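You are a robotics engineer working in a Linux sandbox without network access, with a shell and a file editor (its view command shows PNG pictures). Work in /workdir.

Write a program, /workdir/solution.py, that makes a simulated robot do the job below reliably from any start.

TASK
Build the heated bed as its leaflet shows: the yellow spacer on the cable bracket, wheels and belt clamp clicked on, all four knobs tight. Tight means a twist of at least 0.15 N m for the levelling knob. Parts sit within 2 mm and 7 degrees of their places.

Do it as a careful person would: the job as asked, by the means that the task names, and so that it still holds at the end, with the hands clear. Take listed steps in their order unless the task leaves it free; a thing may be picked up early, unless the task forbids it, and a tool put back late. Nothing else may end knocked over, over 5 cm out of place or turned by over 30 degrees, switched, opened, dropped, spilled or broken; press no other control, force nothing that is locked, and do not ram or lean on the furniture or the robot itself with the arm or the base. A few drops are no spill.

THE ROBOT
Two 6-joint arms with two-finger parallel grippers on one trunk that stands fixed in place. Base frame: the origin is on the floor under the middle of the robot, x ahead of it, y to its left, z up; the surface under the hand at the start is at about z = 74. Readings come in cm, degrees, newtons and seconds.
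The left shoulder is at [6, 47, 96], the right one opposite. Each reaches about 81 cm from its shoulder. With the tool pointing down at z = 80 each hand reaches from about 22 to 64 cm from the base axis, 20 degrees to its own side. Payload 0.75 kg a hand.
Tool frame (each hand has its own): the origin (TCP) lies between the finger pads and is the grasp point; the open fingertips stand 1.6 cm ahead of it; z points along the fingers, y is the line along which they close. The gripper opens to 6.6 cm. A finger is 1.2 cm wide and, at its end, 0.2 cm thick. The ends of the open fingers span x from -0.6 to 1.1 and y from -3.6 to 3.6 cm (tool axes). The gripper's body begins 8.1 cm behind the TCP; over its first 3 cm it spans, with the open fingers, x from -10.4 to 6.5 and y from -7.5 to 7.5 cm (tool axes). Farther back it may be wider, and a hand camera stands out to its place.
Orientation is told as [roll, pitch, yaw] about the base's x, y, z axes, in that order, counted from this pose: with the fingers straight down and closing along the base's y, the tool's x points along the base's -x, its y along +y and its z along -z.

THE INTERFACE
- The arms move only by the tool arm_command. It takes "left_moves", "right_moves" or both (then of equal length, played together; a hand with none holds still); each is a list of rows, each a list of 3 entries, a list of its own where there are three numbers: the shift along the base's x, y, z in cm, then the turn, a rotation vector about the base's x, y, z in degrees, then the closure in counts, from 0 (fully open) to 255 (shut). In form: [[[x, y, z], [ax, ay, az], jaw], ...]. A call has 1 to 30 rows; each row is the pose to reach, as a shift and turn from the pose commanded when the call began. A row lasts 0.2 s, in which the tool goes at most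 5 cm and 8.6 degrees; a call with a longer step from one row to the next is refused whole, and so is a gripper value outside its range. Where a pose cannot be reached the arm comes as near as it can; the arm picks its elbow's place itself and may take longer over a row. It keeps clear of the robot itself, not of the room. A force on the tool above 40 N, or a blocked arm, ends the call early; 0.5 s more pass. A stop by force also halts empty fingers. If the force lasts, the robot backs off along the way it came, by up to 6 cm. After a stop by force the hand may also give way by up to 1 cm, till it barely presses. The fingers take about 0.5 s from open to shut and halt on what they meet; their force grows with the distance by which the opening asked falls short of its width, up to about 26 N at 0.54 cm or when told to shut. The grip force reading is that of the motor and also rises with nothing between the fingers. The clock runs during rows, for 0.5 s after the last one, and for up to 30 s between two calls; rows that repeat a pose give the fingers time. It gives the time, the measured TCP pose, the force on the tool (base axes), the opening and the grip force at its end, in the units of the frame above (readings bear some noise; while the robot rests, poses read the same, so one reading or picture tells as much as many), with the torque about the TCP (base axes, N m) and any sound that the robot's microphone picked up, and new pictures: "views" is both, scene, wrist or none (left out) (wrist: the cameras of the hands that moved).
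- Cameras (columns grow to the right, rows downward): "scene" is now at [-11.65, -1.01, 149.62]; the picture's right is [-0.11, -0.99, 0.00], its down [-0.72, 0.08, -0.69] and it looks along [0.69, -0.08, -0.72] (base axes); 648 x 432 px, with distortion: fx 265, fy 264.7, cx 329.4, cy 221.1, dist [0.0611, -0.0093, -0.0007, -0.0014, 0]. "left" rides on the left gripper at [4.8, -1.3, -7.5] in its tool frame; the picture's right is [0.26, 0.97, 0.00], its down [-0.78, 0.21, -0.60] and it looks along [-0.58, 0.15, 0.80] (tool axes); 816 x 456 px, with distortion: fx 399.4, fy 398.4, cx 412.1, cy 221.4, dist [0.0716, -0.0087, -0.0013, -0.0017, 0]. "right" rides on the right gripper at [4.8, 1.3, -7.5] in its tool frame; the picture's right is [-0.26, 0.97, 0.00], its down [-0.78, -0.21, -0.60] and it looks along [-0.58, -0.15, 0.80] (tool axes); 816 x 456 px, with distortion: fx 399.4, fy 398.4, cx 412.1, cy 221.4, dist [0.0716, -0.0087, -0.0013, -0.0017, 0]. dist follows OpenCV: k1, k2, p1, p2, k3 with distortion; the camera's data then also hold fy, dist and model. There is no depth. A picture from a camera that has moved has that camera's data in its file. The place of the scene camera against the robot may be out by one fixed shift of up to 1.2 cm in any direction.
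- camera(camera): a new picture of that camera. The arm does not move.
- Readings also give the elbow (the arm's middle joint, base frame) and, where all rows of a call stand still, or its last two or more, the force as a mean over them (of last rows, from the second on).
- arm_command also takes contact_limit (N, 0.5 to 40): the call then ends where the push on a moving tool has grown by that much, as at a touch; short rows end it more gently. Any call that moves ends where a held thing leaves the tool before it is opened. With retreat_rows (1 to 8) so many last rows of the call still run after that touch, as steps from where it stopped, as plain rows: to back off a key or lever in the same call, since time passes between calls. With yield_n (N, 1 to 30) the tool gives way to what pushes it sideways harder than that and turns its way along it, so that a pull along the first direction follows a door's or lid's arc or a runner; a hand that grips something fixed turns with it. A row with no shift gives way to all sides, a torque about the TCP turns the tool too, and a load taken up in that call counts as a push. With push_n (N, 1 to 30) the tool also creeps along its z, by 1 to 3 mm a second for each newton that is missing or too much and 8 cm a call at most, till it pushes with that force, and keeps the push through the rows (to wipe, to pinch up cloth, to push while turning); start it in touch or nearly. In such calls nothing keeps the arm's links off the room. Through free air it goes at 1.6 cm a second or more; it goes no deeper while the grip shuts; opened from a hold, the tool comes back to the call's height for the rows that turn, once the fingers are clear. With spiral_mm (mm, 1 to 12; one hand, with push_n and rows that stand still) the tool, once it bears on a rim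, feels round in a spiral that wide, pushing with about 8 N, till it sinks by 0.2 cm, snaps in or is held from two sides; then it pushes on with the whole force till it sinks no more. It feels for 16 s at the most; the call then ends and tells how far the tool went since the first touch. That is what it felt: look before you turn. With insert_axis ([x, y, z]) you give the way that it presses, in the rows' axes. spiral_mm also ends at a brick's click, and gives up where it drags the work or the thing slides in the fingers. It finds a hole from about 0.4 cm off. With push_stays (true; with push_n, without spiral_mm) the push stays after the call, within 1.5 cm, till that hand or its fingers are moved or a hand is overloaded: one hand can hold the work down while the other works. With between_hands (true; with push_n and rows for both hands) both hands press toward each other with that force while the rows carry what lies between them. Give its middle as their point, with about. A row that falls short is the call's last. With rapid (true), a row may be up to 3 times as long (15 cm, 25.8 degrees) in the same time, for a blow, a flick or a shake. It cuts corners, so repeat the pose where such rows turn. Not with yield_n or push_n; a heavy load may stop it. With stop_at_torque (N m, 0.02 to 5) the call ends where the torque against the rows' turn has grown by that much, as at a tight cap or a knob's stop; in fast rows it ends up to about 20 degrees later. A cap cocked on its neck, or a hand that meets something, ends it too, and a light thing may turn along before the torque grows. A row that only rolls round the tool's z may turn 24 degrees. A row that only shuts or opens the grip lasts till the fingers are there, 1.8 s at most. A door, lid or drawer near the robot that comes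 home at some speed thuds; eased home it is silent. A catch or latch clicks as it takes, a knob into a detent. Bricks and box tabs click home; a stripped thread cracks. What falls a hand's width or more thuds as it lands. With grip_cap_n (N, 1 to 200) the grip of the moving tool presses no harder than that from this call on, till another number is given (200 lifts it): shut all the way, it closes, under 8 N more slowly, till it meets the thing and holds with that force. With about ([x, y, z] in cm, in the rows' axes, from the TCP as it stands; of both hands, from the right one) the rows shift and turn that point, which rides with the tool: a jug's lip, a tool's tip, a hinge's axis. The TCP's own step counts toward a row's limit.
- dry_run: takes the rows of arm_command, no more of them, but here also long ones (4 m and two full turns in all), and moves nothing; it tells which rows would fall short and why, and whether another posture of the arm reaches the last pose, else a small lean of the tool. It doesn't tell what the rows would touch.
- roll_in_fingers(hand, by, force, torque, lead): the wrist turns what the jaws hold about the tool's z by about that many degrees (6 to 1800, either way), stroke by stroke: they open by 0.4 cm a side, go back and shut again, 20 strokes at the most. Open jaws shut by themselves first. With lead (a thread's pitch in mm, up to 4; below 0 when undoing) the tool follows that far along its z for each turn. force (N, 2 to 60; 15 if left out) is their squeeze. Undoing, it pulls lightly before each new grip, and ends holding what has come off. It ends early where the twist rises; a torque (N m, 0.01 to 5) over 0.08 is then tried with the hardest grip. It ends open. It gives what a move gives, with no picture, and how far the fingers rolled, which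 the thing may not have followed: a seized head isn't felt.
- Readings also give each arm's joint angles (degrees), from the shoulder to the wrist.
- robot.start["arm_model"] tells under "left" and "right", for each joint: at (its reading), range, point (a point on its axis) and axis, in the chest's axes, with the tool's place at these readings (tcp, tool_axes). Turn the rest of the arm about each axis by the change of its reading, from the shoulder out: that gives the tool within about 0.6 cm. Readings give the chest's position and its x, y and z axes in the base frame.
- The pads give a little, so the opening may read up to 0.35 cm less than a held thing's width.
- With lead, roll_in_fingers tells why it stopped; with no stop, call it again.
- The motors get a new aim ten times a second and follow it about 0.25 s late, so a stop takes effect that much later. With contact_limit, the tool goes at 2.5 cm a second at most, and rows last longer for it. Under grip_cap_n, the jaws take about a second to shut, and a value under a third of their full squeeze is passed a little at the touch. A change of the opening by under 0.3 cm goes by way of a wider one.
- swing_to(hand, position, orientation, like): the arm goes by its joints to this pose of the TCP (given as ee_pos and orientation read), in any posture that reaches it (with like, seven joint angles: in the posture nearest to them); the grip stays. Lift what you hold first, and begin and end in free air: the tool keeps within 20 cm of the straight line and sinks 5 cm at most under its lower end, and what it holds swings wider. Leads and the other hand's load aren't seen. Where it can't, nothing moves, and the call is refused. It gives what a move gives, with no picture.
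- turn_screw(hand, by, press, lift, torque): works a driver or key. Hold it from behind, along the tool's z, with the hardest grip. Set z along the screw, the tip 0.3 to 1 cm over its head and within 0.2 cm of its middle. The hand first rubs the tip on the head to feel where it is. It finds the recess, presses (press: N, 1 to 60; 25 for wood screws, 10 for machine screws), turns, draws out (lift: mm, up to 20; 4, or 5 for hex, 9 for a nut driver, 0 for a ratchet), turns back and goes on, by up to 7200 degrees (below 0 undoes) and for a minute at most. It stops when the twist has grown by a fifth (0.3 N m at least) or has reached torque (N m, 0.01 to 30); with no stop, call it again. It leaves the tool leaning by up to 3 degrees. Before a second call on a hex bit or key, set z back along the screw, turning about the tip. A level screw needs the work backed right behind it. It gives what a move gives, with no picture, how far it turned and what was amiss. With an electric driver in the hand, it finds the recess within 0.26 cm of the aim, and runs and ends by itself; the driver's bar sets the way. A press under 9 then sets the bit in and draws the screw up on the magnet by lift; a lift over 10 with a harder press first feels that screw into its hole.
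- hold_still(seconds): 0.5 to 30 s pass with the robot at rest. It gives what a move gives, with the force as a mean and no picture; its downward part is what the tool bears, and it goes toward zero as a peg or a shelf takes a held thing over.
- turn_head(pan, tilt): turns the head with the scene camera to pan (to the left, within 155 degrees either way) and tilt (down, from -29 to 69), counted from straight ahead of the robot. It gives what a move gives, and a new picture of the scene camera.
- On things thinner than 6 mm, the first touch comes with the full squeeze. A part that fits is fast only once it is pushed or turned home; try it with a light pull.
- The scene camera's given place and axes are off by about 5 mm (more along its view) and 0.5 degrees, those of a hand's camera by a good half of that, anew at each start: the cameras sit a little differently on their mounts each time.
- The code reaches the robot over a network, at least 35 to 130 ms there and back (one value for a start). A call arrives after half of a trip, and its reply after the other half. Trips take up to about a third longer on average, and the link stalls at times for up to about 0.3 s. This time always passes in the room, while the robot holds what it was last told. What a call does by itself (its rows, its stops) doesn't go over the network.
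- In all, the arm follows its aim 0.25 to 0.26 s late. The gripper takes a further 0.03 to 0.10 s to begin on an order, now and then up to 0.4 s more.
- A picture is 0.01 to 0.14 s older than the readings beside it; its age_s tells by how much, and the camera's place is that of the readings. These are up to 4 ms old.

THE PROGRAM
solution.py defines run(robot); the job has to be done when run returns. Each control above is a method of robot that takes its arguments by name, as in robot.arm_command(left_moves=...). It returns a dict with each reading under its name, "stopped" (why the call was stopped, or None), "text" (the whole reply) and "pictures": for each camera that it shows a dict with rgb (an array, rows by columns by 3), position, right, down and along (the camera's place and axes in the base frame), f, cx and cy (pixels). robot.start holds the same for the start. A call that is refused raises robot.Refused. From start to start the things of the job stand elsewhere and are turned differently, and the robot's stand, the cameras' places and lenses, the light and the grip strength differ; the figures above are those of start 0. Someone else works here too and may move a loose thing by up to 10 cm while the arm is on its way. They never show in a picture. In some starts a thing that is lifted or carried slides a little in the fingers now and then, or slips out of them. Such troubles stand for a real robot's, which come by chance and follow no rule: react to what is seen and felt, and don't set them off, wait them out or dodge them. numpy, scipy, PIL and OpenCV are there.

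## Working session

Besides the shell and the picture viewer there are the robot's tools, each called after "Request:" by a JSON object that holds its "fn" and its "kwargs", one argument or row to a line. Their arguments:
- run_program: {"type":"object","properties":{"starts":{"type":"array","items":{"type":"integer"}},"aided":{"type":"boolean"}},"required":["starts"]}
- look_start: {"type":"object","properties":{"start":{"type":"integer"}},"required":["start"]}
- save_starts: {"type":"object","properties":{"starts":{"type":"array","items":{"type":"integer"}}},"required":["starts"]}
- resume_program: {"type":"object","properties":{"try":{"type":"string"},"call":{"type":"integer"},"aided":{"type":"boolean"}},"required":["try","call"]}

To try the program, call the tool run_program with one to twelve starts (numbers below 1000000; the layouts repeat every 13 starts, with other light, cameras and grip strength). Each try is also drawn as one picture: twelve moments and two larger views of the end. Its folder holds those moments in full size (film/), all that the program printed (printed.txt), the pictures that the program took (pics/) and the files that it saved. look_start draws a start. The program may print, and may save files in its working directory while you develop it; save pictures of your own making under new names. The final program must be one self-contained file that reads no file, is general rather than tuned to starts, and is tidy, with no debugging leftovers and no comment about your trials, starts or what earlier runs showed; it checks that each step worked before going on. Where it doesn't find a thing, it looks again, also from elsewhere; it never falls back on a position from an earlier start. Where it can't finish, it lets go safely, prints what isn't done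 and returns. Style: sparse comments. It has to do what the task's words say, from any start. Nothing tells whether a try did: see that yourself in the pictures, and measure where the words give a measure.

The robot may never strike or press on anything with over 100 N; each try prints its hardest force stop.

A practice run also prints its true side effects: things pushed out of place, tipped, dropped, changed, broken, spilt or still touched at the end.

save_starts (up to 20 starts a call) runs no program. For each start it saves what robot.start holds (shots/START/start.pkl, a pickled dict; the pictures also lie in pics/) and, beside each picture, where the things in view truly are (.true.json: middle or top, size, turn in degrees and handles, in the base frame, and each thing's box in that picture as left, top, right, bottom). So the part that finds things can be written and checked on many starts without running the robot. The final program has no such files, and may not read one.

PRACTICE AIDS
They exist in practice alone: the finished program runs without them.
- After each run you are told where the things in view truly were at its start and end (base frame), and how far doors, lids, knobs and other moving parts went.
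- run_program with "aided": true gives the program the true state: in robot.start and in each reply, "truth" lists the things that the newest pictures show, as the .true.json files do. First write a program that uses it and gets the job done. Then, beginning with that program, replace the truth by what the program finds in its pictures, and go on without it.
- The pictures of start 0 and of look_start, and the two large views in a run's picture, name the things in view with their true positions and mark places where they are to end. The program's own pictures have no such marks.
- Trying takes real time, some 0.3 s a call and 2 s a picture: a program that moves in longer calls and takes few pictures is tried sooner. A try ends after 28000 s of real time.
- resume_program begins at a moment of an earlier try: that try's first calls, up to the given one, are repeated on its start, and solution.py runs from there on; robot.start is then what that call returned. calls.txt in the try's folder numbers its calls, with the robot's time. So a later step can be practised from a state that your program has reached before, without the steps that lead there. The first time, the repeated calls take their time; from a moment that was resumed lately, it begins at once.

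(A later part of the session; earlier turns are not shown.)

```bash
cd /workdir; ls; ls dev dev/old src; wc -l src/*; cmp solution.py dev/old/final_032.py && echo same
```

```text
__pycache__
dev
pics
runs
shots
solution.py
src
start0
dev:
an1.py
an10.py
an11.py
an12.py
an13.py
an14.py
an2.py
an3.py
an4.py
an5.py
an6.py
an7.py
an8.py
an9.py
base0.py
build.sh
calib.pkl
calib_store.py
calls.py
carr0.pkl
dv.py
e1.py
e10.py
e11.py
e12.py
e13.py
e14.py
e2.py
e3.py
e4.py
e5.py
e6.py
e7.py
e8.py
e9.py
ed.py
edit1.py
edit2.py
edit3.py
final.py
fing.py
geo.py
h2.py
harness.py
lands.py
lay.py
loads.py
low.py
mk.sh
mock.py
mock2.py
models.py
mont.py
old
pk.py
pk2.py
plate0.pkl
plate1.pkl
rect0.py
replay.py
show.py
show2.py
st.py
t1.py
t10.py
t11.py
t12.py
t13.py
t14.py
t15.py
t16.py
t17.py
t18.py
t19.py
t2.py
t20.py
t21.py
t22.py
t23.py
t24.py
t25.py
t26.py
t27.py
t28.py
t3.py
t4.py
t5.py
t6.py
t7.py
t8.py
t9.py
tw.py
tw2.py
u1.py
u2.py
u3.py
u4.py
u5.py
u6.py
u7.py
u8.py
u9.py
v1.py
v2.py
v3.py
v4.py
v5.py
v6.py
w.py
x1.py
yaw.py

dev/old:
final_032.py
src_0130
src_026
src_027
src_031
src_032
src_0430

src:
s1_geom.py
s2_shape.py
s3_parts.py
s4_vision.py
s5_arm.py
s6_calib.py
s7_world.py
s8_job.py
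s9_job.py
   142 src/s1_geom.py
   137 src/s2_shape.py
   211 src/s3_parts.py
   220 src/s4_vision.py
   274 src/s5_arm.py
    65 src/s6_calib.py
   229 src/s7_world.py
   538 src/s8_job.py
   358 src/s9_job.py
  2174 total
same
```

```bash
cd /workdir; for f in src/*; do diff -q $f dev/old/src_032/$(basename $f); done; diff -u -r dev/old/src_032 src | head -500
```

```text
Files src/s1_geom.py and dev/old/src_032/s1_geom.py differ
Files src/s2_shape.py and dev/old/src_032/s2_shape.py differ
Files src/s3_parts.py and dev/old/src_032/s3_parts.py differ
Files src/s8_job.py and dev/old/src_032/s8_job.py differ
Files src/s9_job.py and dev/old/src_032/s9_job.py differ
diff -u -r dev/old/src_032/s1_geom.py src/s1_geom.py
--- dev/old/src_032/s1_geom.py	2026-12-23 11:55:36.546134902 +0000
+++ src/s1_geom.py	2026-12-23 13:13:51.748665745 +0000
@@ -74,6 +74,10 @@
     return heading(T[:3, 0])
 
 
+def levelled(T, z):
+    return flat(*T[:2, 3], z, yaw_of(T))
+
+
 def wrap(angle, period=360.0):
     return (angle + period / 2) % period - period / 2
 
diff -u -r dev/old/src_032/s2_shape.py src/s2_shape.py
--- dev/old/src_032/s2_shape.py	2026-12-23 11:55:36.546163517 +0000
+++ src/s2_shape.py	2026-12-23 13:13:51.751122724 +0000
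@@ -24,6 +24,10 @@
     return np.vstack([before, circle(centre, radius, 9, first, (last - first) % 360), after])
 
 
+def carried(T, samples):
+    return np.c_[apply(T, samples[:, :3]), samples[:, 3:6] @ T[:3, :3].T, samples[:, 6:]]
+
+
 class Shape:
     """Edge samples that a camera can match, and convex solids that hide them.
 
@@ -84,9 +88,7 @@
     def joined(self, other, T):
         """This shape with another one that stands upright on it at T."""
         both = Shape()
-        rows = other.samples.copy()
-        rows[:, :3], rows[:, 3:6] = apply(T, rows[:, :3]), rows[:, 3:6] @ T[:3, :3].T
-        both.samples, both.rim = np.vstack([self.samples, rows]), self.rim
+        both.samples, both.rim = np.vstack([self.samples, carried(T, other.samples)]), self.rim
         both.rods = self.rods + [(*apply(T, (x, y, 0))[:2], radius, z0 + T[2, 3], z1 + T[2, 3], count, fine)
                                  for x, y, radius, z0, z1, count, fine in other.rods]
         both.corners = self.corners + [apply(T, corners) for corners in other.corners]
@@ -108,6 +110,19 @@
         return np.vstack(rows)
 
 
+class Tipped(Shape):
+    """A shape brought into another attitude by T."""
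+
+    def __init__(self, shape, T):
+        super().__init__(shape.colour)
+        self.shape, self.T = shape, T
+        self.corners = [apply(T, corners) for corners in shape.corners]
+        self.solids = [planes @ inv(T) for planes in shape.solids]
+
+    def seen_from(self, eye):
+        return carried(self.T, self.shape.seen_from(apply(inv(self.T), eye)))
+
+
 def hidden(eye, points, solids, margin):
     """Which points have one of the solids, grown by the margin, between them and the eye."""
     rays = points - eye
diff -u -r dev/old/src_032/s3_parts.py src/s3_parts.py
--- dev/old/src_032/s3_parts.py	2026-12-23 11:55:36.546182496 +0000
+++ src/s3_parts.py	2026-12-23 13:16:32.888160043 +0000
@@ -107,7 +107,9 @@
     shape.loop(lobes, 0.3, 1)
     for first in (0, 4):
         shape.block(lobes[(np.arange(48) + 1 - first) % 8 < 3], 0.3, 1.4)
-    shape.block(circle((0, 0), 0.9, 12), 0, 0.3)
+    shape.block(circle((0, 0), 1.3, 20), 0, 0.3)
+    shape.ring((0, 0), 1.3, 0, 24, fine=True)
+    shape.ring((0, 0), 0.2, 0, 10, fine=True, light=1)
     shape.ring((0, 0), 0.395, 1.4, 16, fine=True)
     shape.ring((0, 0), 0.235, 1.4, 12, fine=True, light=-1)
     return shape
@@ -175,6 +177,20 @@
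         self.height = self.corners[:, 2].max()
         self.middle = (self.corners.min(axis=0) + self.corners.max(axis=0)) / 2
         self.radius = norm((self.corners - self.middle)[:, :2], axis=1).max()
+        self.upright = self
+
+
+class Toppled(Kind):
+    """A sort of part as it lies after a spin about its own axis and a tilt about y; it is pinched along y."""
+
+    def __init__(self, kind, tilt, spin):
+        R = rot_y(tilt) @ rot_z(spin)
+        corners = kind.corners @ R.T
+        self.attitude, self.spin = pose(-np.r_[(R @ kind.middle)[:2], corners[:, 2].min()], R), spin
+        x, y, z = apply(self.attitude, (0, 0, 0.9))
+        pinch = Pinch(np.ptp(corners[:, 1]), (0, 180), (x, y, max(z - 0.5, 0.4)))
+        super().__init__(kind.name, Tipped(kind.shape, self.attitude), 360, 0, pinch)
+        self.upright = kind
 
 
 PLATE = plate_shape()
@@ -189,3 +205,7 @@
 KNOB = Kind("knob", knob_shape(), 30, 0, Pinch(4.65, range(15, 360, 30), pad=0.05))
 SCREW = Kind("screw", screw_shape(), 0, 20, Pinch(0.4, ALL_ROUND, (0, 0, SCREW_TOP - 0.7)))
 KINDS = (BRACKET, SHORT_SPACER, TALL_SPACER, CARRIAGE, WHEEL, CLAMP, KNOB)
+
+# The tilts and spins at which a fallen part may come to rest.
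+FALLEN = {SHORT_SPACER: [(90, 0)], TALL_SPACER: [(90, 0)], WHEEL: [(30, 0), (60, 0), (90, 0)],
+          CLAMP: [(90, 0), (90, 90), (180, 0)], KNOB: list(itertools.product((25, 55, 90, 125, 155, 180), (0, 15)))}
diff -u -r dev/old/src_032/s8_job.py src/s8_job.py
--- dev/old/src_032/s8_job.py	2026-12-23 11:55:36.546278385 +0000
+++ src/s8_job.py	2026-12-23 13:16:32.889923558 +0000
@@ -17,7 +17,7 @@
         self.steps = leaflet_steps()
         self.seats = [seat for step in self.steps for seat in step]
         self.bed = self.chart = self.active = self.head = None
-        self.loose, self.lost = [], True
+        self.loose, self.handled, self.lost = [], set(), True
         self.setbacks, self.chance = 0, np.random.default_rng(0)
 
     def things(self, *left_out):
@@ -72,15 +72,21 @@
         prior = belief([radius, radius, rise], [tilt, tilt, max(angle, 0.3)])
         return search(view, thing.shape, starts, grid(radius, max(radius / 20, 0.04)), blur, prior, None, others)
 
-    def track_bed(self, view, radius, angle):
-        """The bed's pose as this view has it, with the view's own small errors."""
+    def sight_bed(self, view, radius, angle):
+        """The bed's pose as this view has it, with the view's own small errors, or None."""
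         for radius, angle in ((radius, angle), (2.5, 8)):
             found = self.refit(view, self.bed, radius, angle, tilt=0.25)
             say('  bed', difference(found.T, self.bed.T), round(found.match, 2), found.count)
             if found.match >= 0.4 and found.count >= 15:
-                self.bed.T = flat(*found.T[:2, 3], TABLE, yaw_of(found.T))
                 return found.T
-        raise Trouble("the plate is not where it was seen")
+        return None
+
+    def track_bed(self, view, radius, angle):
+        T = self.sight_bed(view, radius, angle)
+        if T is None:
+            raise Trouble("the plate is not where it was seen")
+        self.bed.T = levelled(T, TABLE)
+        return T
 
     def track(self, view, thing, radius, angle):
         """Updates where a loose thing lies. Returns how much higher it seems, which is the arm's own error."""
@@ -131,7 +137,7 @@
         T = by_connector(scene, found.T) if found.count else None
         if T is None:
             raise Trouble("the plate was not found")
-        self.bed, sights = Thing(None, flat(*T[:2, 3], TABLE, yaw_of(T)), PLATE), []
+        self.bed, sights = Thing(None, levelled(T, TABLE), PLATE), []
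         self.chart = Chart(scene, self.bed)
         for arm in self.arms:
             count, arm.doubt = 0, 0.5
@@ -184,6 +190,22 @@
                 return True
         return False
 
+    def fit_toppled(self, view, kind, pixel, floor, others):
+        """The best fit of a part that lies fallen over on the floor at this pixel, and that part."""
+        starts = []
+        for tilt, spin in FALLEN[kind]:
+            R = rot_y(tilt) @ rot_z(spin)
+            middle = view.cast(pixel, floor - ((kind.corners - kind.middle) @ R[2]).min())
+            yaws = range(0, 360 if tilt < 180 else kind.period, 15)
+            starts += [pose(middle, rot_z(yaw) @ R) @ pose(-kind.middle) for yaw in yaws]
+        swept = sweep(view.tinted(kind.shape), kind.shape, starts, grid(0.8, 0.1), 2.0, others)[:10]
+        fits = [search(view, kind.shape, [T], grid(0.2, 0.05), 1.5, belief([1, 1, 0.15], 6), None, others)
+                for _, T in swept]
+        found = max(fits, key=lambda found: found.match * (found.count >= 35), default=Fit(starts[0]))
+        tilt, spin = np.degrees(np.arccos(found.T[2, 2])), heading(found.T[2, :2] * [-1, 1])
+        lying = Toppled(kind, tilt, spin) if tilt < 172 else Toppled(kind, 180, 0)
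+        return found, Thing(lying, levelled(found.T @ inv(lying.attitude), floor))
+
     def sightings(self, view, kind):
         """The parts of this kind that the view shows on the table or on the bed, each with how well it matches."""
         floors = np.maximum(cv2.medianBlur(relief([self.bed]), 5), TABLE)
@@ -194,11 +216,16 @@
                     break
             thing = Thing(kind, pose(middle - kind.middle))
             expected = cv2.contourArea(cv2.convexHull(np.float32(view.project(apply(thing.T, kind.corners)))))
-            if norm(middle - view.eye) < 55 and on_map(self.chart.area, middle) and 0.25 < size / expected < 2:
-                found = self.refit(view, thing, 1.0, kind.period / 2)
-                thing.T = flat(*found.T[:2, 3], z, yaw_of(found.T))
-                share = colour_share(view, thing, self.screens(thing)) if kind.shape.colour else 1
-                match = found.match - 0.12 * bool(on_map(self.chart.heights, middle))
+            if norm(middle - view.eye) > 55 or not on_map(self.chart.area, middle) or not 0.25 < size / expected < 2:
+                continue
+            others, found = self.screens(thing), self.refit(view, thing, 1.0, kind.period / 2)
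+            guesses = [(found, Thing(kind, levelled(found.T, z)))]
+            in_full_view = view.shows(middle, others)[0] and view.shows(apply(thing.T, kind.corners)).mean() > 0.9
+            if kind in self.handled and kind in FALLEN and in_full_view:
+                guesses.append(self.fit_toppled(view, kind, pixel, z, others))
+            for found, thing in guesses:
+                share = colour_share(view, thing, others) if kind.shape.colour else 1
+                match = found.match - 0.12 * bool(on_map(self.chart.heights, middle)) - 0.05 * (thing.kind is not kind)
                 if found.count >= 35 and match * min(1, share / 0.8) > 0.55:
                     yield match, thing
 
@@ -213,7 +240,8 @@
         def best(kind, least):
             chosen = []
             for match, thing in sorted(seen, key=lambda item: -item[0]):
-                if thing.kind is kind and match > least and all(norm(thing.middle - c.middle) > 1.4 for c in chosen):
+                apart = all(norm(thing.middle - other.middle) > max(1.4, kind.radius) for other in chosen)
+                if thing.kind.upright is kind and match > least and apart:
                     chosen.append(thing)
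             return chosen[:wanted[kind]]
 
@@ -275,7 +303,7 @@
         return [(0, self.bed.T @ T) for T in seat.turns()]
 
     def cleared(self, arm, tool):
-        if tool[0, 3] > 36:
+        if min(tool[0, 3], apply(tool, (0, 0, -10))[0] + 3) > 36:
             return True
         self.use(arm)
         return arm.allowed(tool)
@@ -354,6 +382,33 @@
             self.put(grip.arm, place)
         return bool(checked)
 
+    def righting(self, thing, tilt, room):
+        """The grips with which a toppled thing can be set down at this tilt, each with the hold that it then has."""
+        goal, body = Toppled(thing.kind.upright, tilt, thing.kind.spin), gripper_points(0, 0)[-600:]
+        change = goal.attitude @ inv(thing.kind.attitude)
+        ways = [(grip, change @ grip.hold) for grip in self.grips(thing, range(-50, 56, 5), room)]
+        return goal, [(grip, hold) for grip, hold in ways if apply(hold, body)[:, 2].min() > 1.0]
+
+    def stand_up(self, thing):
+        """Sets a toppled part on its foot, or else on its side at a place from which that can be done."""
+        cluttered = np.float32(TABLE + REST_TOP + 0.5) * (self.chart.table > self.chart.bare)
+        room = Room(np.maximum.reduce([relief(self.things(thing)), self.chart.heights, cluttered]))
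+        for tilt in (0, 12, 90):
+            goal, ways = self.righting(thing, tilt, room)
+            ways = list(itertools.islice((way for way in ways if self.cleared(way[0].arm, way[0].tool)), 8))
+            places = self.free_places(Thing(goal, thing.T), 0)[::7] if ways else []
+            plans = [(grip.cost + cost, grip, hold, place) for grip, hold in ways
+                     for cost, place in self.ends(grip.arm, grip.pinch, hold, places, room)[:40:2]]
+            for _, grip, hold, place in sorted(plans, key=lambda plan: plan[0]):
+                if (tilt < 90 or self.righting(Thing(goal, place), 12, room)[1]) and self.cleared(grip.arm, place @ hold):
+                    say('STAND', thing.kind.name, grip.arm.name, 'lean', grip.lean, 'tilt', tilt, thing.middle, '->', place[:3, 3], round(_), 't', self.link.reply['t'])
+                    self.pick(grip)
+                    grip.arm.held = grip.arm.first_held = grip.arm.held @ grip.hold @ inv(hold)
+                    thing.kind, thing.shape, grip.arm.pinch = goal, goal.shape, goal.pinches[0]
+                    self.lost = True
+                    return self.put(grip.arm, place)
+        raise Trouble(f"the {thing.kind.name} has fallen over and cannot be stood up")
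+
     def set_down(self, arm):
         thing = arm.load
         for _, place in self.ends(arm, arm.pinch, inv(arm.held), self.free_places(thing, 0), self.room(thing)):
@@ -380,6 +435,7 @@
 
     def take(self, grip):
         arm, thing = grip.arm, grip.thing
+        self.handled.add(thing.kind)
         self.use(arm)
         arm.set_jaw(OPEN)
         for distance, radius in ((9.0, 2.0), (4.5, 1.2))[thing.kind is not CARRIAGE:]:
@@ -414,8 +470,8 @@
         arm.settle(shifted(tool, 0.35 * UP), arm.held[:3, 3], [0.3, 0.3, 0.15, 2, 2, 6], tries=3)
         self.lower(arm, place if place[2, 3] < TABLE + 1 else shifted(place, -REST_TOP * UP), 0.7, 0.15)
         view = self.release(arm)
-        thing.T = flat(*thing.T[:2, 3], place[2, 3], yaw_of(thing.T))
-        if thing.kind is not CARRIAGE:
+        thing.T = levelled(thing.T, place[2, 3])
+        if thing.kind is not CARRIAGE and thing.kind is thing.kind.upright:
             self.track(view, thing, 1.2, 20)
 
     @staticmethod
diff -u -r dev/old/src_032/s9_job.py src/s9_job.py
--- dev/old/src_032/s9_job.py	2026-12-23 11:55:36.546304029 +0000
+++ src/s9_job.py	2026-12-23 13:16:32.890555708 +0000
@@ -85,22 +85,25 @@
     # ------------------------------------------------------------ mounting
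 
     def inspect(self, seat, view):
-        """How high the seat's part stands over its place in the view; it has to be on its peg."""
-        thing = seat.part
+        """How high the seat's part stands over its place in the view; it has to be on its peg.
+
+        Where the view shows too little of the plate, the part has to be where the plate was last seen.
+        """
+        thing, knob = seat.part, seat.kind is KNOB
         yaw = yaw_of(inv(self.bed.T) @ thing.T)
         if seat.kind.period > 30:
             yaw -= wrap(yaw, seat.kind.period)
-        bed = self.track_bed(view, 0.8, 5)
-        place = bed @ seat.T @ flat(0, 0, 0, yaw)
-        thing.T = shifted(place, max(0.0, 0.45 - seat.turned / 5000) * (seat.kind is KNOB) * UP)
-        found = self.refit(view, thing, 0.3, 15 if seat.kind is KNOB else 3, 1, 0.3)
-        off = difference(found.T, place)
-        say(' SEAT', seat.name, off, round(found.match, 2), found.count, 't', self.link.reply['t'])
-        if found.match < 0.4 or norm(off[:2]) > 0.35 or abs(off[5]) > 5 + 20 * (seat.kind is KNOB) or off[2] > 0.75:
-            seat.part = None
-            raise Trouble(f"{seat.name} does not sit in its place")
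-        thing.T = self.bed.T @ seat.T @ flat(0, 0, max(off[2], 0), yaw + off[5])
-        return off[2]
+        for bed in [T for T in (self.sight_bed(view, 0.8, 5), self.bed.T) if T is not None]:
+            self.bed.T, place = levelled(bed, TABLE), bed @ seat.T @ flat(0, 0, 0, yaw)
+            thing.T = shifted(place, max(0.0, 0.45 - seat.turned / 5000) * knob * UP)
+            found = self.refit(view, thing, 0.4, 15 if knob else 3, 1, 0.3)
+            off = difference(found.T, place)
+            say(' SEAT', seat.name, off, round(found.match, 2), found.count, 't', self.link.reply['t'])
+            if found.match >= 0.4 and norm(off[:2]) < 0.45 and abs(off[5]) < 5 + 20 * knob and off[2] < 0.75:
+                thing.T = self.bed.T @ seat.T @ flat(0, 0, max(off[2], 0), yaw + off[5])
+                return off[2]
+        seat.part = None
+        raise Trouble(f"{seat.name} does not sit in its place")
 
     def fasten(self, seat):
         """From now on the seat's part counts with the bed."""
@@ -243,6 +246,7 @@
 
     def fill(self, seat):
         """Mounts a part in the seat, or makes one move that has to come before that."""
+        self.handled.add(seat.kind)
         things = [thing for thing in self.loose if thing.kind is seat.kind]
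         carriage = footprint(*[thing for thing in self.loose if thing.kind is CARRIAGE and seat.kind is not CARRIAGE])
         free = [thing for thing in things if not np.any(footprint(thing) & carriage)]
@@ -259,8 +263,11 @@
         """Does the next thing that the leaflet asks for; of a step's seats, the farthest comes first."""
         seats = next([seat for seat in step if not seat.fast] for step in self.steps if not all(s.fast for s in step))
         begun = [seat for seat in seats if seat.part]
+        toppled = [thing for thing in self.loose if thing.kind is not thing.kind.upright]
         if begun:
             self.resume_tightening(begun[0])
+        elif toppled:
+            self.stand_up(toppled[0])
         elif not self.bed_in_reach():
             self.pull_bed()
         else:
```

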